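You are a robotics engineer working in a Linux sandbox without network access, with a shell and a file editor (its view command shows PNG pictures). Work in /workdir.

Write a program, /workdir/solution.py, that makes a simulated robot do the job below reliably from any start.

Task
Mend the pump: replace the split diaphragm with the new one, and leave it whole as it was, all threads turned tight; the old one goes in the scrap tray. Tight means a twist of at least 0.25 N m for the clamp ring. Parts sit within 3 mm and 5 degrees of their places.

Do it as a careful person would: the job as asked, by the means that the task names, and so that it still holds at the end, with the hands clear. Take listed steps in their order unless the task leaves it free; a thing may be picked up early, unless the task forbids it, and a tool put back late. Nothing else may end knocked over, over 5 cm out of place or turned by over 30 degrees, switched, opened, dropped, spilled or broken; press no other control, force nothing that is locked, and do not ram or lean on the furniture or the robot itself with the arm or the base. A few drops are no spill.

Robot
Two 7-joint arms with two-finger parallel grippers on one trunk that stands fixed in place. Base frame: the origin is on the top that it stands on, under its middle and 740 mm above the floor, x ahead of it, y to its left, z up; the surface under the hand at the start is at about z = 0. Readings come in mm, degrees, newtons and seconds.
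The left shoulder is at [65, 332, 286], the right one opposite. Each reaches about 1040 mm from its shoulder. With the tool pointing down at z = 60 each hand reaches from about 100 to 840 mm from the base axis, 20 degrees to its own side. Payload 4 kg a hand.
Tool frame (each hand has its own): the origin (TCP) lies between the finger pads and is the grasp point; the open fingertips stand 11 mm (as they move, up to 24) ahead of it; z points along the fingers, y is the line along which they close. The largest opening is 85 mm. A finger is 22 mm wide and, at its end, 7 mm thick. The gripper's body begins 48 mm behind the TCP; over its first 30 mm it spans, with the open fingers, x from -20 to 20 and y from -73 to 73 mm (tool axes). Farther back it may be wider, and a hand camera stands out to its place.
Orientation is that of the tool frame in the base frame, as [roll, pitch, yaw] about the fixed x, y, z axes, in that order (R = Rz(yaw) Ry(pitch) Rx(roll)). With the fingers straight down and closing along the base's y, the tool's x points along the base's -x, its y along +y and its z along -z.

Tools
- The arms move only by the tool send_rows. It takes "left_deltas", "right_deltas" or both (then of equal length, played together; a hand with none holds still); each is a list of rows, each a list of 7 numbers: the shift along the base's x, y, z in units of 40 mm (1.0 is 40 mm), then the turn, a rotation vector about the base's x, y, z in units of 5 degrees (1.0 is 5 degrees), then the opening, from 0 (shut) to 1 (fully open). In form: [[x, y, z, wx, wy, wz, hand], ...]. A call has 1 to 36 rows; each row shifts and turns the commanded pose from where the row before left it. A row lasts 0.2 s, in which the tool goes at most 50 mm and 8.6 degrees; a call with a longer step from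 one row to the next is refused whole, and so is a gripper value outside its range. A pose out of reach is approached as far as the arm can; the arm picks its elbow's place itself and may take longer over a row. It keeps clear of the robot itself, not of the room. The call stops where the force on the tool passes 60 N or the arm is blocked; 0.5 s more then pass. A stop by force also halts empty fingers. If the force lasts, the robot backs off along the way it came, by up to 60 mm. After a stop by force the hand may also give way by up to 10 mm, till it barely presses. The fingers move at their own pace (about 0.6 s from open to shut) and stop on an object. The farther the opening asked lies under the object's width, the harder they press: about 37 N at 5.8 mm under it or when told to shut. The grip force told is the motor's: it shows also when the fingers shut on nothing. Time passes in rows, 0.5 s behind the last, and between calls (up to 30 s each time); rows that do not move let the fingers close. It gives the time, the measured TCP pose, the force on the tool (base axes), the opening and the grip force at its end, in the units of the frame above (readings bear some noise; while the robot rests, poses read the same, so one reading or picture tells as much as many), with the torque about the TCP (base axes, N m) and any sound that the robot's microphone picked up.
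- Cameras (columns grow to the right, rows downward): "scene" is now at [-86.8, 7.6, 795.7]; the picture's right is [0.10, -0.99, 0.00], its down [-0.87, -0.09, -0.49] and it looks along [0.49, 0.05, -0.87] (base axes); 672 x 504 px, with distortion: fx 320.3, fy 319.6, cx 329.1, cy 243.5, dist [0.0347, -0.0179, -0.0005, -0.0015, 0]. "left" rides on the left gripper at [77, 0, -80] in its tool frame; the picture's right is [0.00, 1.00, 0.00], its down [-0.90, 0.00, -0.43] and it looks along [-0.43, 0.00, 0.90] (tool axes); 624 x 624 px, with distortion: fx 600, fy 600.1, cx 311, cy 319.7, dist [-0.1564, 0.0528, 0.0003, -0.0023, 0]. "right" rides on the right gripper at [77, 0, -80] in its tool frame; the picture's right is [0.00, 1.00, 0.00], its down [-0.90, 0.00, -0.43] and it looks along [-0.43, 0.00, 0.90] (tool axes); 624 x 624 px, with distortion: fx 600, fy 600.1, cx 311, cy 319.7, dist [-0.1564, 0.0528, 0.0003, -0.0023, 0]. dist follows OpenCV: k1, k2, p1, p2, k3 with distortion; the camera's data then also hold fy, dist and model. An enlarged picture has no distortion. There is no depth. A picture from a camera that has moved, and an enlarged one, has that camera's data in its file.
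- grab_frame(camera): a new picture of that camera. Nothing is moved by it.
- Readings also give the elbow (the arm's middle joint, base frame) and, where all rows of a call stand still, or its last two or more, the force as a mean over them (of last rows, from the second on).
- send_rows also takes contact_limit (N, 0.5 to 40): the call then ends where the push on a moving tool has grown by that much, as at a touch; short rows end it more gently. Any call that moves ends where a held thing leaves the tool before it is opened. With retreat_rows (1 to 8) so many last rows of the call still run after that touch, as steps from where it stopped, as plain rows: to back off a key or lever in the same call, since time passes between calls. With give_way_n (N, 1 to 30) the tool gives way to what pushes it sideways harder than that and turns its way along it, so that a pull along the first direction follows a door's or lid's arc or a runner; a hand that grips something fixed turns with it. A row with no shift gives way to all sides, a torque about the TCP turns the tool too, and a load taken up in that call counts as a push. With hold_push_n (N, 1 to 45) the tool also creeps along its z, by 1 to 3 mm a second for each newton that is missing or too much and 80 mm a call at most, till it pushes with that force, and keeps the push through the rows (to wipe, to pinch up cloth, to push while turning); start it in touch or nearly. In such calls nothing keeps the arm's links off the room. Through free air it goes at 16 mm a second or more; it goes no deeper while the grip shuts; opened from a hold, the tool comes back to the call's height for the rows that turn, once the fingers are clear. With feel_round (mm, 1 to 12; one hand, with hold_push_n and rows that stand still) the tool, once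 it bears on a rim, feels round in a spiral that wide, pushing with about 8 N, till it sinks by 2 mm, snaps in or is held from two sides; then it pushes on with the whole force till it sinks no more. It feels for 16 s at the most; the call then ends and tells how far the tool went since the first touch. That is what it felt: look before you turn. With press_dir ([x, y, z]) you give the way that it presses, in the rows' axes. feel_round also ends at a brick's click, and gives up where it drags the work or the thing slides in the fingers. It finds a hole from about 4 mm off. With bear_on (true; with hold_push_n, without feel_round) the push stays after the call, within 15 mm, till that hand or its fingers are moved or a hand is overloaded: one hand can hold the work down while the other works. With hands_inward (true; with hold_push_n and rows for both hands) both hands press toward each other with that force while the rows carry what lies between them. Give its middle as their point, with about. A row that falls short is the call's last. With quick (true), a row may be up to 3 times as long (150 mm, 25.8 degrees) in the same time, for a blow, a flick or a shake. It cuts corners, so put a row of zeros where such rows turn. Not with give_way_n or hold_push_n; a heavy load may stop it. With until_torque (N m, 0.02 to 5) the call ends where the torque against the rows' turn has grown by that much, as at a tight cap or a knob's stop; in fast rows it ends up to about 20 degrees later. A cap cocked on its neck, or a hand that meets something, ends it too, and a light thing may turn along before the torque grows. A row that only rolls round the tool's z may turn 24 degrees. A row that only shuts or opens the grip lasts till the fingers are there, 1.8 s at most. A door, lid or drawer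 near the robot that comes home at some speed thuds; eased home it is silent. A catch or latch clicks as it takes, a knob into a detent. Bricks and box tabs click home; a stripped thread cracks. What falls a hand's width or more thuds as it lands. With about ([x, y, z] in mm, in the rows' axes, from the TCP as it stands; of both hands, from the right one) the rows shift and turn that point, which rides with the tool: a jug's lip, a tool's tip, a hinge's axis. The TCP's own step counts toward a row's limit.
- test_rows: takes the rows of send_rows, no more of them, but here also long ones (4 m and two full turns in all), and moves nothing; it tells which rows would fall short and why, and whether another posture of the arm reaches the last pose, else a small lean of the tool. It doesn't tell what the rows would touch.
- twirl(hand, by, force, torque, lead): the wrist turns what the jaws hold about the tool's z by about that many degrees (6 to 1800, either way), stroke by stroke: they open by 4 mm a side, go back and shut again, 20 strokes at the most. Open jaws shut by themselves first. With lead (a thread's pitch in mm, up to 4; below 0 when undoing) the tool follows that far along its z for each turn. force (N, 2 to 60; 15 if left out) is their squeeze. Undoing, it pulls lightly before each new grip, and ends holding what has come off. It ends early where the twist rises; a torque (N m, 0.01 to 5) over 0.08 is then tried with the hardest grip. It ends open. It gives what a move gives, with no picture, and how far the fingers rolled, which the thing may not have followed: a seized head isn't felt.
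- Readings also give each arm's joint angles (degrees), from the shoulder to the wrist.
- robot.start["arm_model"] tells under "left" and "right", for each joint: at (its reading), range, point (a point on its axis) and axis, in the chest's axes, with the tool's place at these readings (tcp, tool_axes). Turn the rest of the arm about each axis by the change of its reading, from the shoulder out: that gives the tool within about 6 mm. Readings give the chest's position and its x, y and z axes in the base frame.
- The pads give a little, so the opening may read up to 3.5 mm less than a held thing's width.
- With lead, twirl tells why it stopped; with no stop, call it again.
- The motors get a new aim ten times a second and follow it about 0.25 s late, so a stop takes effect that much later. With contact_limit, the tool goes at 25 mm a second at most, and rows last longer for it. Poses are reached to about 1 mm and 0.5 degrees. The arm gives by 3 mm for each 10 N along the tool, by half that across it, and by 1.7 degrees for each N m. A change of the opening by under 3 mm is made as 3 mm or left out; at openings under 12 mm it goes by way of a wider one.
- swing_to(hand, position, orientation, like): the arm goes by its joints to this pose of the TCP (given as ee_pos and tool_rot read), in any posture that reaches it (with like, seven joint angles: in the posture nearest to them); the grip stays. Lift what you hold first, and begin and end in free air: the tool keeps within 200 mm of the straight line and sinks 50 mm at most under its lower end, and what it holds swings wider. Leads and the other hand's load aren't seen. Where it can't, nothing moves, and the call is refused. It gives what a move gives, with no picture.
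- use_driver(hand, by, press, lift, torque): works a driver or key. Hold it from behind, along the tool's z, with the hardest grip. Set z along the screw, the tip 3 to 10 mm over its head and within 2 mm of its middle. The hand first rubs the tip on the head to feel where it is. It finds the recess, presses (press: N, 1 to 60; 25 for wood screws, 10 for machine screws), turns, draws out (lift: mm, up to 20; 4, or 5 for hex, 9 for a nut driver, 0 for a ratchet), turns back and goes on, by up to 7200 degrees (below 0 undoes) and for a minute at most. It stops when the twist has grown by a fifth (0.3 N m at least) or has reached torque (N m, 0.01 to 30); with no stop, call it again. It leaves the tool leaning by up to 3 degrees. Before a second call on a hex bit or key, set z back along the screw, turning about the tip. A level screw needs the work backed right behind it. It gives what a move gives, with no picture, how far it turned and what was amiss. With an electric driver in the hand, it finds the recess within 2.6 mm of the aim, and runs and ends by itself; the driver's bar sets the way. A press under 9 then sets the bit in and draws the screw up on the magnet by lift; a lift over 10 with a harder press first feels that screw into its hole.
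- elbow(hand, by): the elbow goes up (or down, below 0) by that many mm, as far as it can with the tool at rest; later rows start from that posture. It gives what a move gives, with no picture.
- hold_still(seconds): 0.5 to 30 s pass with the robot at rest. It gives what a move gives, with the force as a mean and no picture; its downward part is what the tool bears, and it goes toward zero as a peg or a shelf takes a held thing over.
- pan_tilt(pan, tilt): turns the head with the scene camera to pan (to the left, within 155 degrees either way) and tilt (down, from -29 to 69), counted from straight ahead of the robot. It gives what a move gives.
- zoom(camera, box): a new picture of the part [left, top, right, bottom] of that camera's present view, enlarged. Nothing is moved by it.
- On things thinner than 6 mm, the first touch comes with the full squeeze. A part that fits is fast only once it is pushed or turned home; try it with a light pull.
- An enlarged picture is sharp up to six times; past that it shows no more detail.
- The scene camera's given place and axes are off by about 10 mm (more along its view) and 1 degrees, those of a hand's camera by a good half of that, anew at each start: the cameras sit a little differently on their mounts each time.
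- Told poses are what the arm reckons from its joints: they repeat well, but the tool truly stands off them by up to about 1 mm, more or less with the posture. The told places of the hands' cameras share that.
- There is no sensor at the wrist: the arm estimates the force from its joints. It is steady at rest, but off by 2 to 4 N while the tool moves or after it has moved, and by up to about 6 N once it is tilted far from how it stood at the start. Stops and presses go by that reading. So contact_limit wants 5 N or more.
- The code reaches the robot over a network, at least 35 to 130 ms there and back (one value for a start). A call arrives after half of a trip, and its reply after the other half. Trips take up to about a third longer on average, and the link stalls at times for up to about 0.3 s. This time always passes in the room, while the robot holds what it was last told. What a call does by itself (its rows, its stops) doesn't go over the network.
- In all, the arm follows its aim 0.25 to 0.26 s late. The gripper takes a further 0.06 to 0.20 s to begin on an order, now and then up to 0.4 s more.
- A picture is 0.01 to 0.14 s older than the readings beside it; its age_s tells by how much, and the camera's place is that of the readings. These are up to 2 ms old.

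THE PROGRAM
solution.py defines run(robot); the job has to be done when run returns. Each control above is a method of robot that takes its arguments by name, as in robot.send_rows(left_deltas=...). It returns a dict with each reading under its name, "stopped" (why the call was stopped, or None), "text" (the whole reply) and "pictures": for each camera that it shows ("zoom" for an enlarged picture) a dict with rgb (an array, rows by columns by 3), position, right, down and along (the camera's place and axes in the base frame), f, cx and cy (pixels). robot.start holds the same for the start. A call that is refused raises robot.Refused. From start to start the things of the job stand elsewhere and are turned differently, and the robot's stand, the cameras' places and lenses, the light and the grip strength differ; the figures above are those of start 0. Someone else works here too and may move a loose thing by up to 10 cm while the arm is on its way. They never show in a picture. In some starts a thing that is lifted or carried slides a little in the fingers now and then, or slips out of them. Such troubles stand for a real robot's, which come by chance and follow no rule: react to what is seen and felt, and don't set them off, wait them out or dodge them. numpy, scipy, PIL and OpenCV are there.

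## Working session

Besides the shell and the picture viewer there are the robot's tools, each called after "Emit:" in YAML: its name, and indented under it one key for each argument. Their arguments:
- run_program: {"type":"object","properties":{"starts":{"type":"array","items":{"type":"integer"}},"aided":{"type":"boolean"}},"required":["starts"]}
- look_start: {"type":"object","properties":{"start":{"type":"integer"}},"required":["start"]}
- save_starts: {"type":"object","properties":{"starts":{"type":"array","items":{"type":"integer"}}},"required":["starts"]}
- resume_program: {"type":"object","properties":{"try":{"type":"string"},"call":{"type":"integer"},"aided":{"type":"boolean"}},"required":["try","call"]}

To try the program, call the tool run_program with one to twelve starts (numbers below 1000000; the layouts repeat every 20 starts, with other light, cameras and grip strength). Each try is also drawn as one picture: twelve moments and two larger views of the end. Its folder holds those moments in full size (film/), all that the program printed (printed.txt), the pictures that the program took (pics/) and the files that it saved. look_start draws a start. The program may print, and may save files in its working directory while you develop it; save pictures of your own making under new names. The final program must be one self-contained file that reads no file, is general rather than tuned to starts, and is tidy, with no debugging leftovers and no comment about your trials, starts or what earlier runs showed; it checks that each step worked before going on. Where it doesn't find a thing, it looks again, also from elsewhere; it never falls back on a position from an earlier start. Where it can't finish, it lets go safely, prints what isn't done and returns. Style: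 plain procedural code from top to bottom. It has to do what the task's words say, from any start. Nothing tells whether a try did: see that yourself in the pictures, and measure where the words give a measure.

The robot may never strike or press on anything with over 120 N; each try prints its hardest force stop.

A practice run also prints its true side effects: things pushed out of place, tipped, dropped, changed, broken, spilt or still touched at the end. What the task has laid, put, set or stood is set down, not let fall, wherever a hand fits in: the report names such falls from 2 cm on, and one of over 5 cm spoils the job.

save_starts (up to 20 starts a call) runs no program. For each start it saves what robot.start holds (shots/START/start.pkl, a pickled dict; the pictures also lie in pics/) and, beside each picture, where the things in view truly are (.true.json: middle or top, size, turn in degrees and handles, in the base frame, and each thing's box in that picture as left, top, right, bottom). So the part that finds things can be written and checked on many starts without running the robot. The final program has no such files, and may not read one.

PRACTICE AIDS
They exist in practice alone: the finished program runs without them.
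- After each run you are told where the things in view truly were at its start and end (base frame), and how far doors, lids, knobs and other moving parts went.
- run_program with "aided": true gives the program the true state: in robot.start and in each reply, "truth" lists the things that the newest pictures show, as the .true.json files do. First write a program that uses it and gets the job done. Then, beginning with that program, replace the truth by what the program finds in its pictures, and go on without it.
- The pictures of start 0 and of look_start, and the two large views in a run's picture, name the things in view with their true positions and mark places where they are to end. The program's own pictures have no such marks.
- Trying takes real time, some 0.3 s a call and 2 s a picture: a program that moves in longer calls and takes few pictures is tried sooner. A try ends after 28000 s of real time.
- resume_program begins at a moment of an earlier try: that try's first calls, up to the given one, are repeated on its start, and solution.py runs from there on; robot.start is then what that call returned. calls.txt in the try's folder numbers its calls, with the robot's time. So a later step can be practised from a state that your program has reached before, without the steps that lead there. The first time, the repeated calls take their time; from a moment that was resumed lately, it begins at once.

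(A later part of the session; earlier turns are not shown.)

Emit:
run_program:
  starts: [424,425,426,427,428,429,430,431,432,433,434,435]
  aided: true

```text
start 424: the program ran to its end; ended at 545 s after 356 calls; force stops 0; side effects: none; picture: runs/039_start424/film.png
truly, at the start (base frame, mm): pump head middle [220.0, -500.0, 123.0], turned -90.0 degrees; clamp ring middle [220.0, -500.0, 101.0], turned -90.0 degrees; scrap tray inside top [250.0, -230.0, 4.0], turned -90.0 degrees; pump leaflet middle [485.0, -569.0, 133.0], turned -93.0 degrees
truly, at the end (base frame, mm): pump head middle [220.0, -500.0, 123.0], turned -90.0 degrees; clamp ring middle [220.0, -500.0, 101.0], turned 18.0 degrees; split diaphragm middle [248.0, -232.0, 14.0], turned -17.0 degrees; scrap tray inside top [250.0, -230.0, 4.0], turned -90.0 degrees; pump leaflet middle [485.0, -569.0, 133.0], turned -93.0 degrees; scrap tray middle [250.0, -230.0, 13.0], turned -90.0 degrees; fuse block middle [275.0, 338.0, 9.0], turned -90.0 degrees
The pump is mended.
calls 356 pics 37 clock 544.6 real 732

start 425: the program ran to its end; ended at 545 s after 333 calls; force stops 0; side effects: none; picture: runs/039_start425/film.png
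truly, at the start (base frame, mm): new diaphragm middle [389.0, -280.0, 10.0], turned -83.0 degrees; pump head middle [332.0, -163.0, 123.0], turned -45.0 degrees; clamp ring middle [332.0, -163.0, 101.0], turned -45.0 degrees; scrap tray inside top [163.0, 49.0, 4.0], turned -45.0 degrees; pump leaflet middle [595.0, -69.0, 133.0], turned -60.0 degrees
truly, at the end (base frame, mm): new diaphragm middle [332.0, -163.0, 98.0], turned -64.0 degrees; pump head middle [332.0, -163.0, 123.0], turned -46.0 degrees; clamp ring middle [332.0, -163.0, 101.0], turned 71.0 degrees; split diaphragm middle [141.0, 70.0, 14.0], turned -47.0 degrees; scrap tray inside top [163.0, 50.0, 4.0], turned -45.0 degrees; pump leaflet middle [595.0, -69.0, 133.0], turned -60.0 degrees; scrap tray middle [163.0, 50.0, 13.0], turned -45.0 degrees
The pump is mended.
calls 333 pics 41 clock 545.0 real 718

start 426: the program ran to its end; ended at 570 s after 384 calls; force stops 0; side effects: none; picture: runs/039_start426/film.png
truly, at the start (base frame, mm): new diaphragm middle [627.0, 426.0, 10.0], turned 64.0 degrees; pump head middle [481.0, 509.0, 123.0], turned 45.0 degrees; clamp ring middle [481.0, 509.0, 101.0], turned 45.0 degrees; scrap tray inside top [269.0, 339.0, 4.0], turned 45.0 degrees; pump leaflet middle [405.0, 689.0, 133.0], turned 48.0 degrees; scrap tray middle [269.0, 339.0, 13.0], turned 45.0 degrees
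truly, at the end (base frame, mm): pump head middle [481.0, 509.0, 123.0], turned 47.0 degrees; clamp ring middle [481.0, 509.0, 101.0], turned -12.0 degrees; split diaphragm middle [269.0, 340.0, 14.0], turned 17.0 degrees; scrap tray inside top [269.0, 339.0, 4.0], turned 45.0 degrees; pump leaflet middle [405.0, 689.0, 133.0], turned 48.0 degrees; scrap tray middle [269.0, 339.0, 13.0], turned 45.0 degrees
The pump is mended.
calls 384 pics 46 clock 570.3 real 770

start 427: the program ran to its end; ended at 638 s after 423 calls; force stops 0; side effects: none; picture: runs/039_start427/film.png
truly, at the start (base frame, mm): new diaphragm middle [398.0, -155.0, 10.0], turned -89.0 degrees; pump head middle [438.0, -269.0, 123.0], turned -45.0 degrees; clamp ring middle [438.0, -269.0, 101.0], turned -45.0 degrees; scrap tray inside top [269.0, -57.0, 4.0], turned -45.0 degrees; pump leaflet middle [619.0, -82.0, 133.0], turned -50.0 degrees; scrap tray middle [269.0, -57.0, 13.0], turned -45.0 degrees
truly, at the end (base frame, mm): new diaphragm middle [439.0, -269.0, 98.0], turned -99.0 degrees; pump head middle [439.0, -269.0, 123.0], turned -45.0 degrees; clamp ring middle [438.0, -269.0, 101.0], turned 62.0 degrees; split diaphragm middle [268.0, -57.0, 14.0], turned 0.0 degrees; scrap tray inside top [269.0, -57.0, 4.0], turned -45.0 degrees; pump leaflet middle [619.0, -82.0, 133.0], turned -50.0 degrees; scrap tray middle [269.0, -57.0, 13.0], turned -45.0 degrees
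The pump is mended.
calls 423 pics 41 clock 638.1 real 842

start 428: the program ran to its end; ended at 983 s after 718 calls; force stops 0; side effects: none; picture: runs/039_start428/film.png
truly, at the start (base frame, mm): new diaphragm middle [408.0, -165.0, 10.0], turned -68.0 degrees; pump head middle [270.0, -150.0, 123.0], turned -90.0 degrees; clamp ring middle [270.0, -150.0, 101.0], turned -90.0 degrees; scrap tray inside top [300.0, 120.0, 4.0], turned -90.0 degrees; pump leaflet middle [568.0, -210.0, 133.0], turned -88.0 degrees; scrap tray middle [300.0, 120.0, 13.0], turned -90.0 degrees
truly, at the end (base frame, mm): valve block middle [270.0, -149.0, 104.0], turned -90.0 degrees; pump head middle [695.0, -709.0, 20.0], turned 14.0 degrees; clamp ring middle [269.0, -9.0, 9.0], turned 14.0 degrees; split diaphragm middle [299.0, 120.0, 14.0], turned -72.0 degrees; scrap tray inside top [300.0, 120.0, 4.0], turned -90.0 degrees; fuse block middle [325.0, 688.0, 9.0], turned -90.0 degrees
Trying again: the pump head was not found.
Trying again: the pump head was not found.
Stopped: the pump head was not found. Not done: put in the pump head; put in the clamp ring; tighten the clamp ring.
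calls 717 pics 161 clock 982.9 real 1042

start 429: the program ran to its end; ended at 750 s after 519 calls; force stops 1, the hardest at 60 N; side effects: none; picture: runs/039_start429/film.png
truly, at the start (base frame, mm): new diaphragm middle [136.0, -181.0, 10.0], turned 61.0 degrees; pump head middle [270.0, -150.0, 123.0], turned -90.0 degrees; clamp ring middle [270.0, -150.0, 101.0], turned -90.0 degrees; scrap tray inside top [300.0, 120.0, 4.0], turned -90.0 degrees; pump leaflet middle [519.0, -46.0, 133.0], turned -79.0 degrees; scrap tray middle [300.0, 120.0, 13.0], turned -90.0 degrees
truly, at the end (base frame, mm): pump head middle [270.0, -150.0, 123.0], turned 91.0 degrees; clamp ring middle [270.0, -150.0, 101.0], turned -4.0 degrees; split diaphragm middle [300.0, 120.0, 14.0], turned -73.0 degrees; scrap tray inside top [300.0, 120.0, 4.0], turned -90.0 degrees; pump leaflet middle [519.0, -46.0, 133.0], turned -79.0 degrees; scrap tray middle [300.0, 120.0, 13.0], turned -90.0 degrees; fuse block middle [325.0, 688.0, 9.0], turned -90.0 degrees
Trying again: the pump head was not found.
The pump is mended.
calls 519 pics 89 clock 749.7 real 910

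start 430: the program ran to its end; ended at 472 s after 285 calls; force stops 0; side effects: none; picture: runs/039_start430/film.png
truly, at the start (base frame, mm): new diaphragm middle [240.0, -89.0, 10.0], turned 113.0 degrees; pump head middle [270.0, 50.0, 123.0], turned -90.0 degrees; clamp ring middle [270.0, 50.0, 101.0], turned -90.0 degrees; scrap tray inside top [300.0, 320.0, 4.0], turned -90.0 degrees; pump leaflet middle [498.0, 151.0, 133.0], turned -83.0 degrees; scrap tray middle [300.0, 320.0, 13.0], turned -90.0 degrees
truly, at the end (base frame, mm): pump head middle [270.0, 50.0, 123.0], turned -90.0 degrees; clamp ring middle [270.0, 50.0, 101.0], turned 30.0 degrees; split diaphragm middle [312.0, 296.0, 14.0], turned -38.0 degrees; scrap tray inside top [300.0, 320.0, 4.0], turned -90.0 degrees; pump leaflet middle [498.0, 151.0, 133.0], turned -83.0 degrees; scrap tray middle [300.0, 320.0, 13.0], turned -90.0 degrees
The pump is mended.
calls 285 pics 31 clock 472.3 real 631

start 431: the program ran to its end; ended at 1251 s after 2090 calls; force stops 1, the hardest at 60 N; side effects: none; picture: runs/039_start431/film.png
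truly, at the start (base frame, mm): new diaphragm middle [286.0, -243.0, 10.0], turned 57.0 degrees; pump head middle [220.0, -100.0, 123.0], turned -90.0 degrees; clamp ring middle [220.0, -100.0, 101.0], turned -90.0 degrees; scrap tray inside top [250.0, 170.0, 4.0], turned -90.0 degrees; pump leaflet middle [471.0, 3.0, 133.0], turned -77.0 degrees
truly, at the end (base frame, mm): new diaphragm middle [220.0, -100.0, 98.0], turned 104.0 degrees; valve block middle [220.0, -100.0, 104.0], turned -90.0 degrees; pump head middle [220.0, -100.0, 123.0], turned -90.0 degrees; clamp ring middle [220.0, -100.0, 101.0], turned -108.0 degrees; split diaphragm middle [254.0, 168.0, 14.0], turned 36.0 degrees; scrap tray inside top [250.0, 170.0, 4.0], turned -90.0 degrees; pump leaflet middle [472.0, 3.0, 133.0], turned -77.0 degrees; scrap tray middle [250.0, 170.0, 13.0], turned -90.0 degrees
Trying again: the split diaphragm was not found.
The pump is mended.
calls 2090 pics 107 clock 1251.2 real 2647

start 432: the program ran to its end; ended at 1066 s after 652 calls; force stops 0; side effects: none; picture: runs/039_start432/film.png
truly, at the start (base frame, mm): new diaphragm middle [216.0, -127.0, 10.0], turned 44.0 degrees; pump head middle [220.0, 0.0, 123.0], turned -90.0 degrees; clamp ring middle [220.0, 0.0, 101.0], turned -90.0 degrees; scrap tray inside top [250.0, 270.0, 4.0], turned -90.0 degrees; pump leaflet middle [494.0, -37.0, 133.0], turned -93.0 degrees; scrap tray middle [250.0, 270.0, 13.0], turned -90.0 degrees
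truly, at the end (base frame, mm): pump head middle [220.0, -1.0, 123.0], turned -90.0 degrees; clamp ring middle [220.0, 0.0, 101.0], turned -24.0 degrees; split diaphragm middle [250.0, 270.0, 14.0], turned -77.0 degrees; scrap tray inside top [250.0, 271.0, 4.0], turned -90.0 degrees; pump leaflet middle [498.0, -36.0, 133.0], turned -92.0 degrees; scrap tray middle [250.0, 271.0, 13.0], turned -90.0 degrees
Trying again: the pump head could not be seated.
The pump is mended.
calls 652 pics 92 clock 1066.4 real 1149

start 433: the program ran to its end; ended at 512 s after 331 calls; force stops 0; side effects: none; picture: runs/039_start433/film.png
truly, at the start (base frame, mm): new diaphragm middle [370.0, -355.0, 10.0], turned 75.0 degrees; pump head middle [368.0, -198.0, 123.0], turned -45.0 degrees; clamp ring middle [368.0, -198.0, 101.0], turned -45.0 degrees; scrap tray inside top [198.0, 14.0, 4.0], turned -45.0 degrees; pump leaflet middle [534.0, -135.0, 133.0], turned -45.0 degrees; scrap tray middle [198.0, 14.0, 13.0], turned -45.0 degrees
truly, at the end (base frame, mm): pump head middle [368.0, -197.0, 123.0], turned -44.0 degrees; clamp ring middle [368.0, -198.0, 101.0], turned 63.0 degrees; split diaphragm middle [198.0, 15.0, 14.0], turned -6.0 degrees; scrap tray inside top [198.0, 14.0, 4.0], turned -45.0 degrees; pump leaflet middle [535.0, -134.0, 133.0], turned -45.0 degrees; scrap tray middle [198.0, 14.0, 13.0], turned -45.0 degrees
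The pump is mended.
calls 331 pics 44 clock 512.3 real 693

start 434: the program ran to its end; ended at 542 s after 360 calls; force stops 1, the hardest at 60 N; side effects: none; picture: runs/039_start434/film.png
truly, at the start (base frame, mm): new diaphragm middle [351.0, -284.0, 10.0], turned 42.0 degrees; pump head middle [270.0, -150.0, 123.0], turned -90.0 degrees; clamp ring middle [270.0, -150.0, 101.0], turned -90.0 degrees; scrap tray inside top [300.0, 120.0, 4.0], turned -90.0 degrees; pump leaflet middle [530.0, -26.0, 133.0], turned -96.0 degrees; scrap tray middle [300.0, 120.0, 13.0], turned -90.0 degrees
truly, at the end (base frame, mm): pump head middle [270.0, -149.0, 123.0], turned -91.0 degrees; clamp ring middle [270.0, -150.0, 101.0], turned 20.0 degrees; split diaphragm middle [300.0, 122.0, 14.0], turned -101.0 degrees; scrap tray inside top [300.0, 121.0, 4.0], turned -90.0 degrees; pump leaflet middle [530.0, -26.0, 133.0], turned -96.0 degrees; scrap tray middle [300.0, 121.0, 13.0], turned -90.0 degrees; fuse block middle [325.0, 688.0, 9.0], turned -90.0 degrees
The pump is mended.
calls 360 pics 44 clock 542.1 real 717

start 435: the program ran to its end; ended at 540 s after 339 calls; force stops 0; side effects: none; picture: runs/039_start435/film.png
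truly, at the start (base frame, mm): new diaphragm middle [266.0, -322.0, 10.0], turned 105.0 degrees; pump head middle [368.0, -269.0, 123.0], turned -45.0 degrees; clamp ring middle [368.0, -269.0, 101.0], turned -45.0 degrees; scrap tray inside top [198.0, -57.0, 4.0], turned -45.0 degrees; pump leaflet middle [535.0, -168.0, 133.0], turned -58.0 degrees
truly, at the end (base frame, mm): pump head middle [367.0, -269.0, 123.0], turned 135.0 degrees; clamp ring middle [368.0, -269.0, 101.0], turned 63.0 degrees; split diaphragm middle [198.0, -57.0, 14.0], turned -41.0 degrees; scrap tray inside top [198.0, -57.0, 4.0], turned -45.0 degrees; pump leaflet middle [535.0, -168.0, 133.0], turned -58.0 degrees; scrap tray middle [198.0, -57.0, 13.0], turned -45.0 degrees
The pump is mended.
calls 339 pics 42 clock 540.3 real 722
```

```bash
cd /workdir; sh rep2.sh runs/039_start428 | head -50; sh rep2.sh runs/039_start429 | head -50
```

```text
== runs/039_start428
[53|16] solve_mount n=7 bolts=[4, 3, 3, 3, 4, 3, 3] [ 2.12 1.79 1.54 -0.26 0.02 0.64 269.44 -149.96 -90.25] err 0.14 truth [270.0, -150.0, 123.0] -90.
[dev drop] pump head pump [ 318.9 -174. 158. 118.2 0. ] False
[257|41] look_from_all_sides pump head False
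[257|41] look_closely pump head FAILED
[262|43] look_closely pump head FAILED
[287|50] look_from_all_sides pump head False
[287|50] look_closely pump head FAILED
[292|52] look_closely pump head FAILED
Trying again: the pump head was not found.
[418|82] solve_mount n=7 bolts=[4, 3, 3, 3, 3, 3, 4] [ 5.1 -7.77 21.55 -0.04 -0.2 -0.24 269.35 -149.37 -89.95] err 0.06 truth [695.0, -709.0, 20.0] 14
[431|86] look_closely pump head FAILED
[440|89] look_closely pump head FAILED
[449|92] look_closely pump head FAILED
[458|95] look_closely pump head FAILED
Trying again: the pump head was not found.
[549|118] solve_mount n=7 bolts=[4, 4, 3, 2, 4, 3, 4] [ 0.18 1.81 1.59 -0.23 0.42 0.41 269.41 -150.02 -89.88] err 0.09 truth [695.0, -709.0, 20.0] 14.
[578|126] look_from_all_sides pump head False
[578|126] look_closely pump head FAILED
[583|128] look_closely pump head FAILED
[608|135] look_from_all_sides pump head False
[608|135] look_closely pump head FAILED
[613|137] look_closely pump head FAILED
 !refused swing_to it found no way there; nothing moved
Stopped: the pump head was not found. Not done: put in the pump head; put in the clamp ring; tighten the clamp ring.
== runs/039_start429
[25|6] solve_mount n=5 bolts=[4, 3, 2, 3, 3] [ -0.7 -4.25 5.2 -0.39 0.29 0.21 270.51 -151.06 89.98] err 0.10 truth [270.0, -150.0, 123.0] -90.0
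[dev drop] pump head pump [ 277.8 -193.4 158. -41.4 0. ] False
[105|14] look_closely pump head FAILED
[114|17] look_closely pump head FAILED
[127|21] look_closely pump head FAILED
[136|24] look_closely pump head FAILED
Trying again: the pump head was not found.
[218|45] solve_mount n=7 bolts=[4, 4, 3, 2, 4, 3, 3] [ 2.34 1.33 0.06 0.04 -0.2 -0.02 270.05 -150.03 90.28] err 0.12 truth [317.0, -528.0, 23.0] 57.0
[243|52] look_from_all_sides pump head False
[243|52] look_closely pump head FAILED
[dev drop] new diaphragm pump [ 315.5 -159.6 146. -30.7 0. ] False
[343|68] locate new diaphragm [ 320.3 -168.1 8.3] tilt 21 fit 0.84 m0.0 | err [-0.2 0.1 0.7] T tilt 24 z -3.0
[372|73] locate new diaphragm [ 325.6 -164. 7. ] tilt 18 fit 0.85 m0.0 | err [-0.3 0.1 0.6] T tilt 19 z -3.0
```

```bash
cd /workdir; sh rep2.sh runs/039_start434 | head -30;  sh rep2.sh runs/039_start431 | head -60
```

```text
== runs/039_start434
[25|6] solve_mount n=7 bolts=[3, 4, 3, 2, 3, 3, 3] [ -0.14 -0.73 -4.46 -0.01 0.09 0.27 269.17 -149.77 90.12] err 0.21 truth [270.0, -150.0, 123.0] -90
[dev drop] clamp ring pump [ 229.7 -133.6 182. -53. 0. ] False
[dev drop] split diaphragm carry 6 170.1 209.6713400668919
[130|14] travel False [284.4 138.5 140. 65. 0. ] from [280.2 59.9 170. 62.1 0. ]
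[130|14] look_closely scrap tray FAILED
[161|21] locate split diaphragm [312.1 -79.4 8.6] tilt 17 fit 0.94 m0.0 | err [-0.6 -0.5 2.2] T tilt 19 z -3.0
 !stop 167 stopped in row 2 (right hand): the force on the tool passed its limit at 60 N (the readings are from after the stop)
[167|21] close_on False 41.0 gap 25.3 24.1
[169|21] grasp split diaphragm False aim [316.5 -69. 88.6 68.9 8.1] gap 58.7 0.1
[175|22] locate split diaphragm [309.4 -76.3 8.6] tilt 0 fit 0.78 m0.0 | err [-0.6 -2.3 3.6] T tilt 17 z -2.0
== runs/039_start431
[7|-1] travel False [ 224. -116.8 260. -207.2 0. ] from [ 539.7 59.7 353. -180. -0. ]
[10|-1] travel False [ 227.7 -135.3 215. -142.2 0. ] from [ 539.7 59.7 353. -180. -0. ]
[13|-1] travel False [166.9 -83.5 250. -72.2 0. ] from [ 539.7 59.7 353. -180. -0. ]
[16|-1] travel False [ 220.2 -133.2 205. -2.2 0. ] from [ 539.7 59.7 353. -180. -0. ]
[19|-1] travel False [ 168.1 -116.2 240. 62.8 0. ] from [ 539.7 59.7 353. -180. -0. ]
[22|-1] travel False [ 206.2 -107.7 175. 17.8 0. ] from [ 539.7 59.7 353. -180. -0. ]
[25|-1] travel False [ 206.2 -107.7 175. -162.2 0. ] from [ 539.7 59.7 353. -180. -0. ]
[34|2] travel False [ 223.7 -115.1 260. -207.2 0. ] from [ 539.7 59.7 353. -180. -0. ]
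[37|2] travel False [ 227.4 -133.6 215. -142.2 0. ] from [ 539.7 59.7 353. -180. -0. ]
[40|2] travel False [166.7 -81.8 250. -72.2 0. ] from [ 539.7 59.7 353. -180. -0. ]
[43|2] travel False [ 220. -131.5 205. -2.2 0. ] from [ 539.7 59.7 353. -180. -0. ]
[46|2] travel False [ 167.9 -114.5 240. 62.8 0. ] from [ 539.7 59.7 353. -180. -0. ]
[49|2] travel False [ 206. -105.9 175. 17.8 0. ] from [ 539.7 59.7 353. -180. -0. ]
[52|2] travel False [ 206. -105.9 175. -162.2 0. ] from [ 539.7 59.7 353. -180. -0. ]
[61|5] travel False [ 221.5 -110.8 260. -207.3 0. ] from [ 539.7 59.8 353. -180. -0. ]
[64|5] travel False [ 225.2 -129.3 215. -142.3 0. ] from [ 539.7 59.8 353. -180. -0. ]
[67|5] travel False [164.5 -77.4 250. -72.3 0. ] from [ 539.7 59.8 353. -180. -0. ]
[70|5] travel False [ 217.8 -127.2 205. -2.3 0. ] from [ 539.7 59.8 353. -180. -0. ]
[73|5] travel False [ 165.6 -110.1 240. 62.7 0. ] from [ 539.7 59.8 353. -180. -0. ]
[76|5] travel False [ 203.8 -101.6 175. 17.7 0. ] from [ 539.7 59.8 353. -180. -0. ]
[79|5] travel False [ 203.8 -101.6 175. -162.3 0. ] from [ 539.7 59.8 353. -180. -0. ]
[106|15] solve_mount n=7 bolts=[4, 3, 2, 3, 3, 3, 3] [ -4.03 3.78 -7.49 -0.14 0.48 0.01 219.94 -99.53 90.15] err 0.10 truth [220.0, -100.0, 123.0] -90
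[dev drop] clamp ring pump [ 243.9 -114.6 182. -135.6 0. ] False
[169|21] locate clamp ring [ 356.4 -221.4 18.7] tilt 179 fit 1.00 m0.0 | err [0.4 0.7 0.7] T tilt 180 z 0.0
[dev drop] split diaphragm pump [ 208.4 -125.2 146. -134.6 0. ] False
[251|33] locate split diaphragm [ 171.4 -209.5 16.9] tilt 135 fit 0.98 m0.0 | err [ 0.2 0.2 -1.1] T tilt 134 z -17.0
 !stop 267 stopped in row 1 (left hand): the held thing left the tool
[267|33] travel False [ -39.1 -163.3 46.9 -24.6 -60. ] from [ -39.1 -163.3 46.9 -24.6 -60. ]
[267|33] set_down False pose [ -39.1 -163.3 26.9 -24.6 -60. ]
[569|34] look_closely split diaphragm FAILED
Trying again: the split diaphragm was not found.
 ! 1563 send_rows ["left hand out of reach, : row 2 (row 2: the arm would meet the robot's body; short by 16.0 mm and 0.0 degrees)"]
 ! 1564 send_rows ["left hand out of reach, : row 1 (row 1: the arm would meet the robot's body; short by 36.0 mm and 0.0 degrees)"]
 ! 1566 send_rows ["left hand out of reach, : row 1 (row 1: the arm would meet the robot's body; short by 34.0 mm and 7.0 degrees)"]
[1591|43] solve_mount n=7 bolts=[4, 3, 3, 4, 4, 3, 3] [ -3.32 1.25 -6.87 -0.38 -0.22 -0.06 220.03 -100.15 90.09] err 0.07 truth [221.0, 20.0, 23.0] -6
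[1614|48] locate split diaphragm [ -25.7 -154.4 16.4] tilt 132 fit 0.88 m0.0 | err [ 0.2 0.4 -1.3] T tilt 133 z -17.0
[1643|52] locate split diaphragm [ -24.7 -151.1 16.1] tilt 133 fit 0.87 m0.0 | err [ 0.3 1. -1.7] T tilt 133 z -17.0
[1680|56] locate split diaphragm [109.9 142.4 16.8] tilt 133 fit 0.90 m0.0 | err [ 0.3 -0.7 -0.1] T tilt 133 z -14.0
[1711|60] locate split diaphragm [ 370.1 -349.4 17. ] tilt 134 fit 0.95 m0.0 | err [-0.2 -0. 0. ] T tilt 133 z -14.0
 !stop 1758 stopped in row 16 (right hand): the held thing left the tool
[1758|62] travel False [244.3 153.1 140. 84.7 0. ] from [208. 156. 140. 87.8 0. ]
[1758|62] look_closely scrap tray FAILED
[1779|66] close_on False 12 gap 0.0 33.3
[1781|66] grasp split diaphragm False aim [163.6 149.9 87. -2.2 0. ] gap 18.9 0.0
[1786|67] look_closely split diaphragm FAILED
[dev drop] new diaphragm carry 1 162.0 158.8355878640152
[1850|76] travel False [221.4 -98.1 146.8 56.2 10.4] from [ 288.5 -243. 161.8 15.3 10. ]
[1962|93] locate clamp ring [ 356.5 -222.2 18.5] tilt 180 fit 1.00 m0.0 | err [ 0.4 -0.2 0.5] T tilt 180 z 0.0
[2000|98] locate clamp ring [116. 169.9 29.1] tilt 90 fit 1.00 m0.0 | err [-0. 0.1 0.1] T tilt 90 z -9.0
```

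```bash
cd /workdir; sed -n 1,8p runs/039_start431/dev.txt | cut -c1-220; sed -n '/\[79|5\]/,/solve_mount/p' runs/039_start431/dev.txt | cut -c1-200 | head; python3 - <<'E'
from viz import *
L=load('039_start431')
for i in (0,3,6,9,16): print(i,L[i]['call'],L[i]['world'].get('leaflet'),L[i]['world']['pump'],L[i]['world']['wall'][1].round(), L[i]['arm']['side'], L[i]['arm']['aim'], L[i]['world'].get('parked',[0])[-1])
E
```

```text
[2|-1] untwist_arm right [ 345.7 -303.3  356.5  141.1    0.1] j [ 11.7  -3.5   5.9 100.8   0.6  82.7 135.3]
[4|-1] park right [ 255.9 -522.9  390.    90.     0. ] j [-15.5  -7.   25.8  97.2   2.6  89.  130.9]
[4|-1] untwist_arm left [ 539.7   59.7  353.  -180.    -0. ] j [ 20.5  35.9 -20.6  49.7  12.   96.1 143.8]
[test] (row 1: joint 6 at its end (1 is at the shoulder); short by 11.0 mm and 0.0 degrees; another posture
[test] (row 1: joint 6 at its end (1 is at the shoulder); short by 11.0 mm and 0.0 degrees; another posture
[test] (row 1: joint 6 at its end (1 is at the shoulder); short by 11.0 mm and 0.0 degrees; another posture
[7|-1] travel False [ 224.  -116.8  260.  -207.2    0. ] from [ 539.7   59.7  353.  -180.    -0. ]
[test] (row 1: joint 6 at its end (1 is at the shoulder); short by 11.0 mm and 0.0 degrees; another posture
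[79|5] travel False [ 203.8 -101.6  175.  -162.3    0. ] from [ 539.7   59.8  353.  -180.    -0. ]
[83|8] untwist_arm right [ 256.  -523.1  390.    89.8   -0.4] j [-15.5  -6.5  25.8  96.8   2.6  89.4 131. ]
[85|8] park right [ 255.9 -522.9  390.    89.8    0. ] j [-15.3  -6.9  25.3  97.1   3.2  89.  130.2]
[85|8] untwist_arm left [ 539.7   59.7  353.  -180.    -0. ] j [ 20.5  35.9 -20.6  49.7  12.   96.1 143.8]
[106|15] solve_mount n=7 bolts=[4, 3, 2, 3, 3, 3, 3] [ -4.03   3.78  -7.49  -0.14   0.48   0.01 219.94 -99.53  90.15] err 0.10 truth [220.0, -100.0, 123.0] -90.0
0 27 [360.9 -28.5 282.3] [ 206.2 -107.7] [717. 667. 612. 601. 642. 679. 710. 735. 794. 860. 919.] left [ 539.7   59.7  353.  -180.    -0. ] [ 255.9 -522.9]
3 54 [360.2 -28.8 282.6] [ 206.  -105.9] [702. 656. 606. 604. 646. 683. 715. 741. 761. 777. 824.] left [ 539.7   59.7  353.  -180.    -0. ] [ 255.9 -522.9]
6 81 [359.1 -19.5 281.3] [ 203.8 -101.6] [702. 657. 609. 598. 625. 647. 663. 675. 681. 682. 677.] left [ 539.7   59.8  353.  -180.    -0. ] [ 255.9 -522.9]
9 88 [369.1 -33.4 282.9] [ 210.7 -109.2] [ 660.  635.  604.  635.  708.  775.  837.  891.  939.  979. 1012.] left [ 228.6 -118.2  260.  -206.7    0. ] [ 255.9 -522.9]
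16 110 [382.1 -33.4 283.4] [219.9 -99.5] [ 658.  632.  601.  642.  715.  782.  842.  896.  943.  983. 1015.] left [ 219.9  -99.5  169.  -194.9    0. ] [ 255.9 -522.9]
```

```bash
cd /workdir; sh rep2.sh runs/039_start432 | head -40; grep -n "60 N" runs/039_start429/*.txt runs/039_start431/*.txt | cut -c1-200 | head
```

```text
== runs/039_start432
[23|6] solve_mount n=7 bolts=[4, 3, 2, 3, 3, 3, 3] [ 4.24 0.92 -8.74 -0.09 0.34 -0.06 220.36 -0.16 -90.31] err 0.13 truth [220.0, 0.0, 123.0] -90.0
 !stop 146 stopped in row 9 (right hand): the held thing left the tool
[146|16] travel False [220.3 -0.3 146.2 64.9 0.1] from [218.2 -58.4 161.2 59. 0.1]
[dev drop] pump head pump [253.6 -35.4 158. 40.9 0. ] False
[244|30] locate pump head [ 366.9 -178.8 31.7] tilt 126 fit 0.90 m0.0 | err [-0. -0.7 0. ] T tilt 127 z -15.0
[251|30] grasp pump head False aim [ 357.7 -212.6 93.6 -105.3 24. ] gap 66.4 0.1
[269|34] locate pump head [ 367.4 -178.4 32.1] tilt 126 fit 0.97 m0.0 | err [ 0.3 -0.3 0.5] T tilt 127 z -15.0
 !stop 277 stopped in row 3 (right hand): the held thing left the tool
[298|39] locate pump head [ 369.6 -171.4 31.7] tilt 126 fit 0.88 m0.0 | err [ 0.3 -0.2 0.1] T tilt 127 z -15.0
 !stop 306 stopped in row 3 (right hand): the held thing left the tool
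[327|44] locate pump head [ 371.9 -164.6 32.1] tilt 126 fit 0.92 m0.0 | err [-0.4 -0.4 0.5] T tilt 127 z -15.0
[334|44] grasp pump head False aim [ 370.3 -170. 104.2 -106.4 0. ] gap 66.4 0.0
[352|48] locate pump head [ 371.9 -164.6 31.9] tilt 126 fit 0.95 m0.0 | err [-0.3 -0.4 0.3] T tilt 127 z -15.0
 !stop 360 stopped in row 3 (right hand): the held thing left the tool
[381|53] locate pump head [ 374.3 -155.6 32.1] tilt 126 fit 0.94 m0.0 | err [-0.1 -0.4 0.6] T tilt 127 z -15.0
 !stop 389 stopped in row 3 (right hand): the held thing left the tool
[410|58] locate pump head [ 376.5 -147. 31.9] tilt 126 fit 0.96 m0.0 | err [0.1 0.2 0.4] T tilt 127 z -15.0
 !stop 418 stopped in row 3 (right hand): the held thing left the tool
Trying again: the pump head could not be seated.
[448|65] solve_mount n=7 bolts=[4, 3, 4, 4, 4, 3, 3] [ -0.98 -0.9 -0.12 -0.79 -0.3 0.35 219.65 0.25 -89.92] err 0.05 truth [372.0, -164.0, 18.0] -18.0
[468|70] locate pump head [ 377.8 -146.3 31.7] tilt 127 fit 0.98 m0.0 | err [0.1 0.2 0. ] T tilt 127 z -15.0
 !stop 478 stopped in row 32 (left hand): the held thing left the tool
[478|70] travel False [ 260.4 -195.6 50.8 -7.2 -60. ] from [ 263.5 -194.6 95. -12. 0. ]
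[478|70] set_down False pose [ 260.4 -195.6 30.8 -7.2 -60. ]
[499|75] locate pump head [ 376.1 -225. 25. ] tilt 98 fit 0.91 m0.0 | err [0.3 0.8 0.7] T tilt 98 z -11.0
[536|80] locate pump head [ 271.6 -130.2 25.1] tilt 98 fit 0.93 m0.0 | err [-0.3 -0.1 0.8] T tilt 99 z -15.0
```

```bash
cd /workdir; f(){ grep -v -E 'turn_ring|^\[test' runs/$1/dev.txt | sed -E 's/ fits \[.*//; s/ j \[.*//; s/ spin [-0-9.]+ T/ T/; s/ +/ /g' | cut -c1-150 | sed -n "/^\[$2/,/^\[$3/p"; }; f 039_start429 343 4[0-9][0-9]; echo; f 039_start434 161 19; echo; f 039_start432 244 327; echo; f 039_start431 1711 1800; python3 t14.py 039_start428:37,38,39,40,41,42,43,44:HEAD 039_start429:11,12,13,14:HEAD
```

```text
[343|68] look_from_all_sides new diaphragm True
[343|68] locate new diaphragm [ 320.3 -168.1 8.3] tilt 21 fit 0.84 m0.0 | err [-0.2 0.1 0.7] T tilt 24 z -3.0 yaw -63.0
[349|68] grasp new diaphragm True aim [ 320.9 -168.1 27.2 -25.9 0. ] gap 33.1 35.9
[372|73] look_from_all_sides new diaphragm True
[372|73] locate new diaphragm [ 325.6 -164. 7. ] tilt 18 fit 0.85 m0.0 | err [-0.3 0.1 0.6] T tilt 19 z -3.0 yaw -53.0
[378|73] grasp new diaphragm True aim [ 326.1 -164. 26.8 -13.6 0. ] gap 34.5 35.5
[383|73] lower new diaphragm True foot [ 99.7 -229.6 2.3] F [-1.7 0.6 0.1] at [0.5 0.3]
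[385|73] set_down True pose [ 368.7 -374.4 24.7 -83.9 -16.8]
[390|74] locate new diaphragm [ 369.2 -378.7 0. ] tilt 0 fit 1.00 m0.0 | err [-0.8 0.3 0. ] T tilt 0 z 0.0 yaw -124.0
[394|74] grasp new diaphragm True aim [ 369.2 -378.7 32. -15.2 0. ] gap 10.0 35.9
[398|75] check_load new diaphragm True [-0.3 -0. 32. ] tilt 0.2
[400|75] lower new diaphragm True foot [ 0.3 0.2 87.7] F [0.1 0.4 1.6] at [0.3 0.2]

[161|21] look_from_all_sides split diaphragm True
[161|21] locate split diaphragm [312.1 -79.4 8.6] tilt 17 fit 0.94 m0.0 | err [-0.6 -0.5 2.2] T tilt 19 z -3.0 yaw -119.0
 !stop 167 stopped in row 2 (right hand): the force on the tool passed its limit at 60 N (the readings are from after the stop); the commanded pose is
[167|21] close_on False 41.0 gap 25.3 24.1
[169|21] grasp split diaphragm False aim [316.5 -69. 88.6 68.9 8.1] gap 58.7 0.1
[175|22] locate split diaphragm [309.4 -76.3 8.6] tilt 0 fit 0.78 m0.0 | err [-0.6 -2.3 3.6] T tilt 17 z -2.0 yaw -120.0
[179|22] grasp split diaphragm True aim [309.4 -76.3 40.6 39.7 0. ] gap 9.9 29.0
[184|23] locate scrap tray [299.3 120.5 0. ] tilt 0 fit 0.95 m0.0 | err [-0.7 0.5 0. ] T tilt 0 z 0.0 yaw -90.0
[188|23] lower split diaphragm True foot [ 29.7 270.9 7.1] F [ 0.8 0. -0.9] at [-0.4 0.6]
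[190|23] set_down True pose [299.1 120.2 36.4 62.6 0. ]

[244|30] look_from_all_sides pump head True
[244|30] locate pump head [ 366.9 -178.8 31.7] tilt 126 fit 0.90 m0.0 | err [-0. -0.7 0. ] T tilt 127 z -15.0 yaw -15.0
[251|30] grasp pump head False aim [ 357.7 -212.6 93.6 -105.3 24. ] gap 66.4 0.1
[269|34] look_from_all_sides pump head True
[269|34] locate pump head [ 367.4 -178.4 32.1] tilt 126 fit 0.97 m0.0 | err [ 0.3 -0.3 0.5] T tilt 127 z -15.0 yaw -15.0
[276|34] close_on True 48 gap 40.7 20.8
[276|34] grasp pump head True aim [ 363.3 -192.7 34.2 164.2 0. ] gap 40.7 20.8
 !stop 277 stopped in row 3 (right hand): the held thing left the tool; the commanded pose is now the measured one
[298|39] look_from_all_sides pump head True
[298|39] locate pump head [ 369.6 -171.4 31.7] tilt 126 fit 0.88 m0.0 | err [ 0.3 -0.2 0.1] T tilt 127 z -15.0 yaw -16.0
[305|39] close_on True 48 gap 41.2 21.2
[305|39] grasp pump head True aim [ 365.3 -185.6 33.8 163.5 0. ] gap 41.2 21.2
 !stop 306 stopped in row 3 (right hand): the held thing left the tool; the commanded pose is now the measured one
[327|44] look_from_all_sides pump head True

[1711|60] look_from_all_sides split diaphragm True
[1711|60] locate split diaphragm [ 370.1 -349.4 17. ] tilt 134 fit 0.95 m0.0 | err [-0.2 -0. 0. ] T tilt 133 z -14.0 yaw 101.0
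[1717|60] grasp split diaphragm True aim [ 366.5 -342.3 28.3 117.2 32. ] gap 33.3 43.4
[1739|60] lower split diaphragm True foot [-303.2 280. 13.8] F [ 0. -0.7 0.3] at [ 0.1 -0.4]
[1741|60] set_down True pose [-71.2 180.6 21. 181.8 -60. ]
[1750|62] locate split diaphragm [-78.8 179.3 0. ] tilt 0 fit 1.00 m0.0 | err [ 0.2 -0.7 0. ] T tilt 0 z 0.0 yaw 13.0
[1754|62] grasp split diaphragm True aim [-78.8 179.3 32. 112.7 0. ] gap 10.0 43.8
 ! 1758 send_rows ['heard: thud']
 !stop 1758 stopped in row 16 (right hand): the held thing left the tool; the commanded pose is now the measured one
[1758|62] travel False [244.3 153.1 140. 84.7 0. ] from [208. 156. 140. 87.8 0. ]
[1758|62] look_closely scrap tray FAILED
[1766|64] locate scrap tray [250.6 169.9 0. ] tilt 0 fit 0.96 m0.0 | err [ 0.6 -0.1 0. ] T tilt 0 z 0.0 yaw -90.0
[1775|66] locate split diaphragm [163.6 149.9 -0. ] tilt 0 fit 1.00 m0.0 | err [ 2.6 -11.1 -0. ] T tilt 0 z 0.0 yaw -11.0
[1779|66] close_on False 12 gap 0.0 33.3
[1781|66] grasp split diaphragm False aim [163.6 149.9 87. -2.2 0. ] gap 18.9 0.0
[1786|67] look_closely split diaphragm FAILED
[1812|72] look_from_all_sides split diaphragm True
[1812|72] locate split diaphragm [138.3 237.1 2.5] tilt 5 fit 0.97 m0.0 | err [ 0.5 -0.3 2.4] T tilt 0 z 0.0 yaw -1.0
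[1818|72] grasp split diaphragm True aim [140.9 232.7 34.9 -58.6 20. ] gap 10.0 43.5
[1823|73] locate scrap tray [250.2 170.2 -0. ] tilt 0 fit 0.80 m0.0 | err [ 0.2 0.2 -0. ] T tilt 0 z 0.0 yaw -90.0
[1827|73] lower split diaphragm True foot [ 34. 268.4 12.8] F [ 1.7 -1.5 1.3] at [-0.1 -1.1]
[1829|73] set_down True pose [248.9 171.1 44.8 -20.2 1.2]
[1834|74] locate split diaphragm [254.4 166.5 4. ] tilt 0 fit 1.00 m0.0 | err [ 0.4 -1.5 -0. ] T tilt 0 z 4.0 yaw 36.0
[1842|76] locate new diaphragm [ 286. -243.7 0. ] tilt 0 fit 1.00 m0.0 | err [-0. -0.7 0. ] T tilt 0 z 0.0 yaw 57.0
[1846|76] grasp new diaphragm True aim [ 288.5 -243. 32.4 15.3 10. ] gap 9.6 43.8
[dev drop] new diaphragm carry 1 162.0 158.8355878640152
[1850|76] travel False [221.4 -98.1 146.8 56.2 10.4] from [ 288.5 -243. 161.8 15.3 10. ]
[1859|78] locate new diaphragm [ 287.1 -242.9 0. ] tilt 0 fit 1.00 m0.0 | err [0.1 0.1 0. ] T tilt 0 z 0.0 yaw 63.0
[1863|78] grasp new diaphragm True aim [ 289.6 -242.2 32.4 15.3 10. ] gap 9.6 43.4
[1867|79] check_load new diaphragm True [ 4.5 -0.6 32. ] tilt 0.4
[1869|79] lower new diaphragm True foot [-0.6 -0.1 88.4] F [ 0.3 -0.7 1.9] at [-0.4 -0.2]
[1876|80] locate new diaphragm [ 219.8 -100.8 88. ] tilt 0 fit 1.00 m0.0 | err [-0.2 -0.8 -0. ] T tilt 0 z 88.0 yaw 104.0
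[1880|81] locate valve block [ 79.2 -150.5 -0. ] tilt 0 fit 0.68 m1.0 | err [ 0.2 0.5 -0.5] T tilt 0 z 0.0 yaw -154.0
[1884|81] grasp valve block True aim [ 82.7 -146.8 33.9 47. 20. ] gap 34.8 43.8
[1889|81] lower valve block True foot [ 150.1 -250.8 0.1] F [ 0.7 -0.1 0.6] at [ 0.1 -1.1]
[1891|81] set_down True pose [ 373.6 -352.4 34.1 -33.4 20.4]
[1896|82] locate valve block [ 370.1 -350.8 -0. ] tilt 0 fit 0.82 m1.0 | err [ 0.1 0.2 -0.5] T tilt 0 z 0.0 yaw 125.0
[1900|83] locate new diaphragm [ 219.9 -100.6 88. ] tilt 0 fit 1.00 m0.0 | err [-0.1 -0.6 -0. ] T tilt 0 z 88.0 yaw 104.0
[1905|84] locate valve block [ 369.8 -350.8 -0. ] tilt 0 fit 0.94 m1.0 | err [-0.2 0.2 -0.5] T tilt 0 z 0.0 yaw 125.0
[1909|84] grasp valve block True aim [ 369.8 -350.8 33.5 -18.6 0. ] gap 34.8 43.4
[1913|85] check_load valve block True [-0.7 -0.3 33.9] tilt 0.8
[1915|85] lower valve block True foot [ 0.4 0.1 97.5] F [-1.3 -1.2 2.4] at [ 0.4 -0.1]
[1918|85] lower valve block True foot [ 1.3 -0.2 91.5] F [-2. -2.2 -0.7] at [ 0.3 -0.5]
[1925|86] locate valve block [ 220.5 -100.1 92. ] tilt 0 fit 1.00 m1.0 | err [-0.5 -0.1 -0.5] T tilt 0 z 92.0 yaw -91.0
[1929|87] locate pump head [221. 20.1 0. ] tilt 0 fit 1.00 m1.0 | err [0. 0.1 0. ] T tilt 0 z 0.0 yaw -63.0
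[1933|87] grasp pump head True aim [221. 20.1 29. 26.7 0. ] gap 42.5 43.8
[1937|88] check_load pump head True [-0.1 -0. 28.7] tilt 0.3
[1939|88] lower pump head True foot [ 0.4 0.6 100.6] F [ 0.1 -0.3 0.6] at [0.2 0.6]
[1946|89] locate pump head [219.8 -99.8 100. ] tilt 0 fit 1.00 m1.0 | err [-0.2 0.2 0. ] T tilt 0 z 100.0 yaw -90.0
[1962|93] look_from_all_sides clamp ring True
[1962|93] locate clamp ring [ 356.5 -222.2 18.5] tilt 180 fit 1.00 m0.0 | err [ 0.4 -0.2 0.5] T tilt 180 z 0.0 yaw 83.0
[1968|93] grasp clamp ring True aim [ 355.1 -229. 28.6 -100.8 32. ] gap 57.7 43.9
[1974|93] lower clamp ring True foot [-108.1 241.2 27.7] F [-2.8 -0.7 -2.2] at [0.8 0. ]
[1976|93] set_down True pose [101. 142.3 34.6 -6.6 -60. ]
[1984|94] untwist_arm right [120.7 139.9 329.9 67. 0. ]
[2000|98] look_from_all_sides clamp ring True
[2000|98] locate clamp ring [116. 169.9 29.1] tilt 90 fit 1.00 m0.0 | err [-0. 0.1 0.1] T tilt 90 z -9.0 yaw -96.0
[2007|98] grasp clamp ring True aim [128.5 168.7 41.5 -5.6 16. ] gap 58.1 43.2
[2012|98] lower clamp ring True foot [-102.2 240.5 7.1] F [-2.8 -0.8 -0.2] at [0. 0.]
[2014|98] set_down True pose [108.7 141.4 22.2 -6.6 -60. ]
[2019|99] locate clamp ring [114.8 140.2 0. ] tilt 0 fit 1.00 m0.0 | err [-0.2 0.2 0. ] T tilt 0 z 0.0 yaw -76.0
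[2022|99] untwist_arm right [119.6 140. 330. 70.3 0.2]
[2025|100] locate pump head [219.9 -99.5 100. ] tilt 0 fit 1.00 m1.0 | err [-0.1 0.5 0. ] T tilt 0 z 100.0 yaw -90.0
[2029|101] locate clamp ring [114.8 140. 0. ] tilt 0 fit 1.00 m0.0 | err [-0.2 -0. 0. ] T tilt 0 z 0.0 yaw -76.0
[2033|101] grasp clamp ring True aim [114.8 140. 22. 85.2 0. ] gap 58.1 44.1
[2037|102] check_load clamp ring True [-0.4 -0. 22. ] tilt 0.9
[2039|102] lower clamp ring True foot [ 0. 0.1 98.2] F [1.1 0. 0.9] at [0. 0.1]
[2046|103] locate clamp ring [ 220.5 -100. 98.6] tilt 0 fit 0.99 m0.0 | err [ 0.5 -0. 0.6] T tilt 0 z 98.0 yaw -105.0
[2050|104] locate pump head [219.6 -99.7 100. ] tilt 0 fit 0.69 m1.0 | err [-0.4 0.3 0. ] T tilt 0 z 100.0 yaw -90.0
[2083|105] locate clamp ring [ 220.5 -100. 92. ] tilt 0 fit 0.96 m0.0 | err [0.5 0. 0. ] T tilt 0 z 92.0 yaw -108.0
[2087|106] locate pump head [219.5 -99.6 100. ] tilt 0 fit 0.68 m1.0 | err [-0.5 0.4 0. ] T tilt 0 z 100.0 yaw -90.0
The pump is mended.
calls 2090 pics 107 clock 1251.2 real 2647
```

View /workdir/v/a.png

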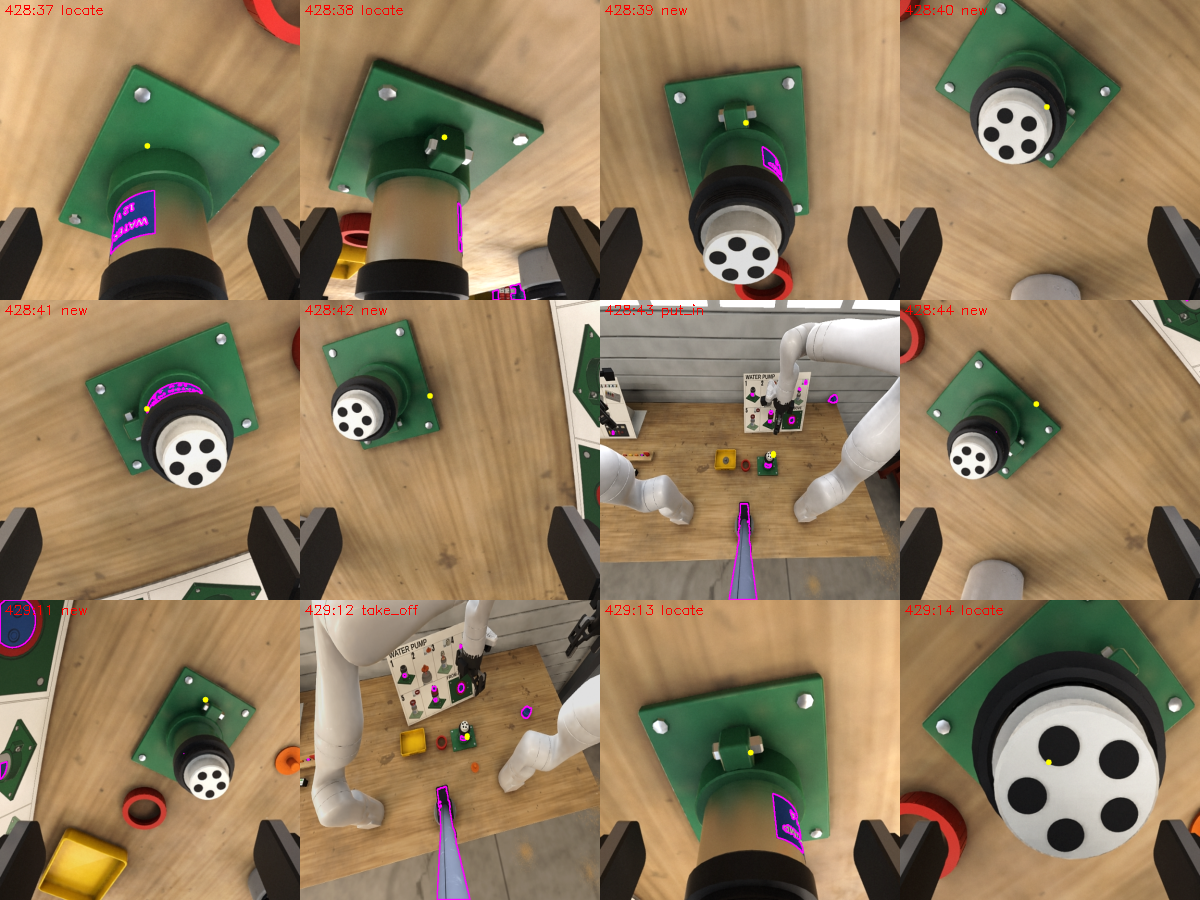

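```bash
cd /workdir; python3 - <<'E'
from ed import *
sub(A,'''SELF = "the robot's own body"
''','''SELF, WALL = "the robot's own body", 'the wall'
''')
sub(D,"""    normals, limits = world['wall']
    room = np.minimum(room, (limits - points[..., :2] @ normals).min(-1) - 20)
""","""    if WALL not in skip:
        normals, limits = world['wall']
        room = np.minimum(room, (limits - points[..., :2] @ normals).min(-1) - 20)
""")
between(D,"def lowest_route(","def find_route(",'''def lowest_route(stops, least_height, skip):
    """Room and poses of the lowest level route by the stops that has room to spare, else of the roomiest.

    Climbing does not help against the wall.
    """
    best = (-np.inf, None)
    for height in max(stops[0][2], stops[-1][2], least_height) + np.arange(0, 300, 15):
        route = np.vstack([level_route(a, b, height) for a, b in zip(stops, stops[1:])])
        room = hand_room(route, reading('finger_gap'), [*skip, WALL]).min()
        if room > min(best[0] + 1, 10):
            best = (room, route)
        if room > 10:
            break
    return min(hand_room(best[1], reading('finger_gap'), skip).min(), 10), best[1]


''')
sub(F,"""    return tilt_of(parts[name]['turn']) > 12
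""","""    \"\"\"Whether the part leans too far for its usual grip; a diaphragm's stem allows for more.\"\"\"
    return tilt_of(parts[name]['turn']) > (35 if name in (OLD, NEW) else 12)
""")
sub(F,"""    pinch = part['foot'] + [0, 0, shape['hold'] - 15]
""","""    pinch = part['foot'] + part['turn'].apply([0, 0, shape['hold'] - 15])
""")
sub(F,"""    arm['load_foot'][1] = 0
    return True
""","""    arm['load_foot'][1] = 0
    if not askew(name, pose):  # the pads square the part up
        axis = arm['load_turn'].apply([0, 0, 1])
        arm['load_turn'] = Rotation.from_rotvec(np.cross(axis, axis * [1, 0, 1])) * arm['load_turn']
    return True
""")
sub(F,"""    return still_held() and lift(robot)
""","""    grip = arm['aim']
    if not (still_held() and lift(robot)):
        arm['failed_grips'].append(grip)
    return arm['held'] is not None
""")
sub(B,"""            continue  # dark metal has a bluish sheen
""","""            continue  # dark metal has a bluish sheen
        if name == HEAD and distance(on_level(view, pixels.mean(0), 55), world['pump']) < 38:
            continue  # the pump's label is blue, too
""")
sub(B,"distance(place, world['pump']) < 700:","distance(place, world['pump']) < (700 if name in (TRAY, BLOCK, OLD) else 900):")
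E
cat t19.py; ls shots | tr '\n' ' '
```

```text
from t18 import *
import viz
G=viz.__dict__
for s in sorted(map(int,os.listdir('shots')))[int(sys.argv[1])::2]:
    st,T=shot(s)
    if HEAD not in T: continue
    views=[make_view(st['pictures'][c]) for c in ('scene','left','right')]
    world.clear(); parts.clear(); arm.clear()
    P=pump_candidates(views)
    if not P: print(s,'no pump'); continue
    world['pump']=P[0]; n=unit(T[HEAD]['yaw']+90); wall=np.array(T[HEAD]['centre'][:2])@n+420
    map_bench(views); note_loose_things(views)
    take_arm(other_side(choose_side()),st)
    got=[]
    G['travel']=lambda r,p: (got.append(p),True)[1]
    park(None); p=got[0]
    route=level_route(arm['aim'],p,390)
    print(s%20,s,arm['side'],p[:2].round(),'to wall',round(wall-p[:2]@n),'route',round((wall-route[:,:2]@n).min()),'start',round(wall-arm['aim'][:2]@n),'work',round(distance(p,work_places()).min()),'room',hand_room(p,85).round(),world['leaflet'] is not None)
0 1 10 100 101 102 103 104 105 106 107 108 109 11 110 111 112 113 114 115 116 117 118 119 12 120 121 122 123 124 125 126 127 128 129 13 130 131 132 133 134 135 136 137 138 139 14 15 16 17 18 19 2 3 300 301 302 303 304 305 306 307 308 309 310 311 312 313 315 316 318 324 326 346 4 414 421 5 6 7 8 9 
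```

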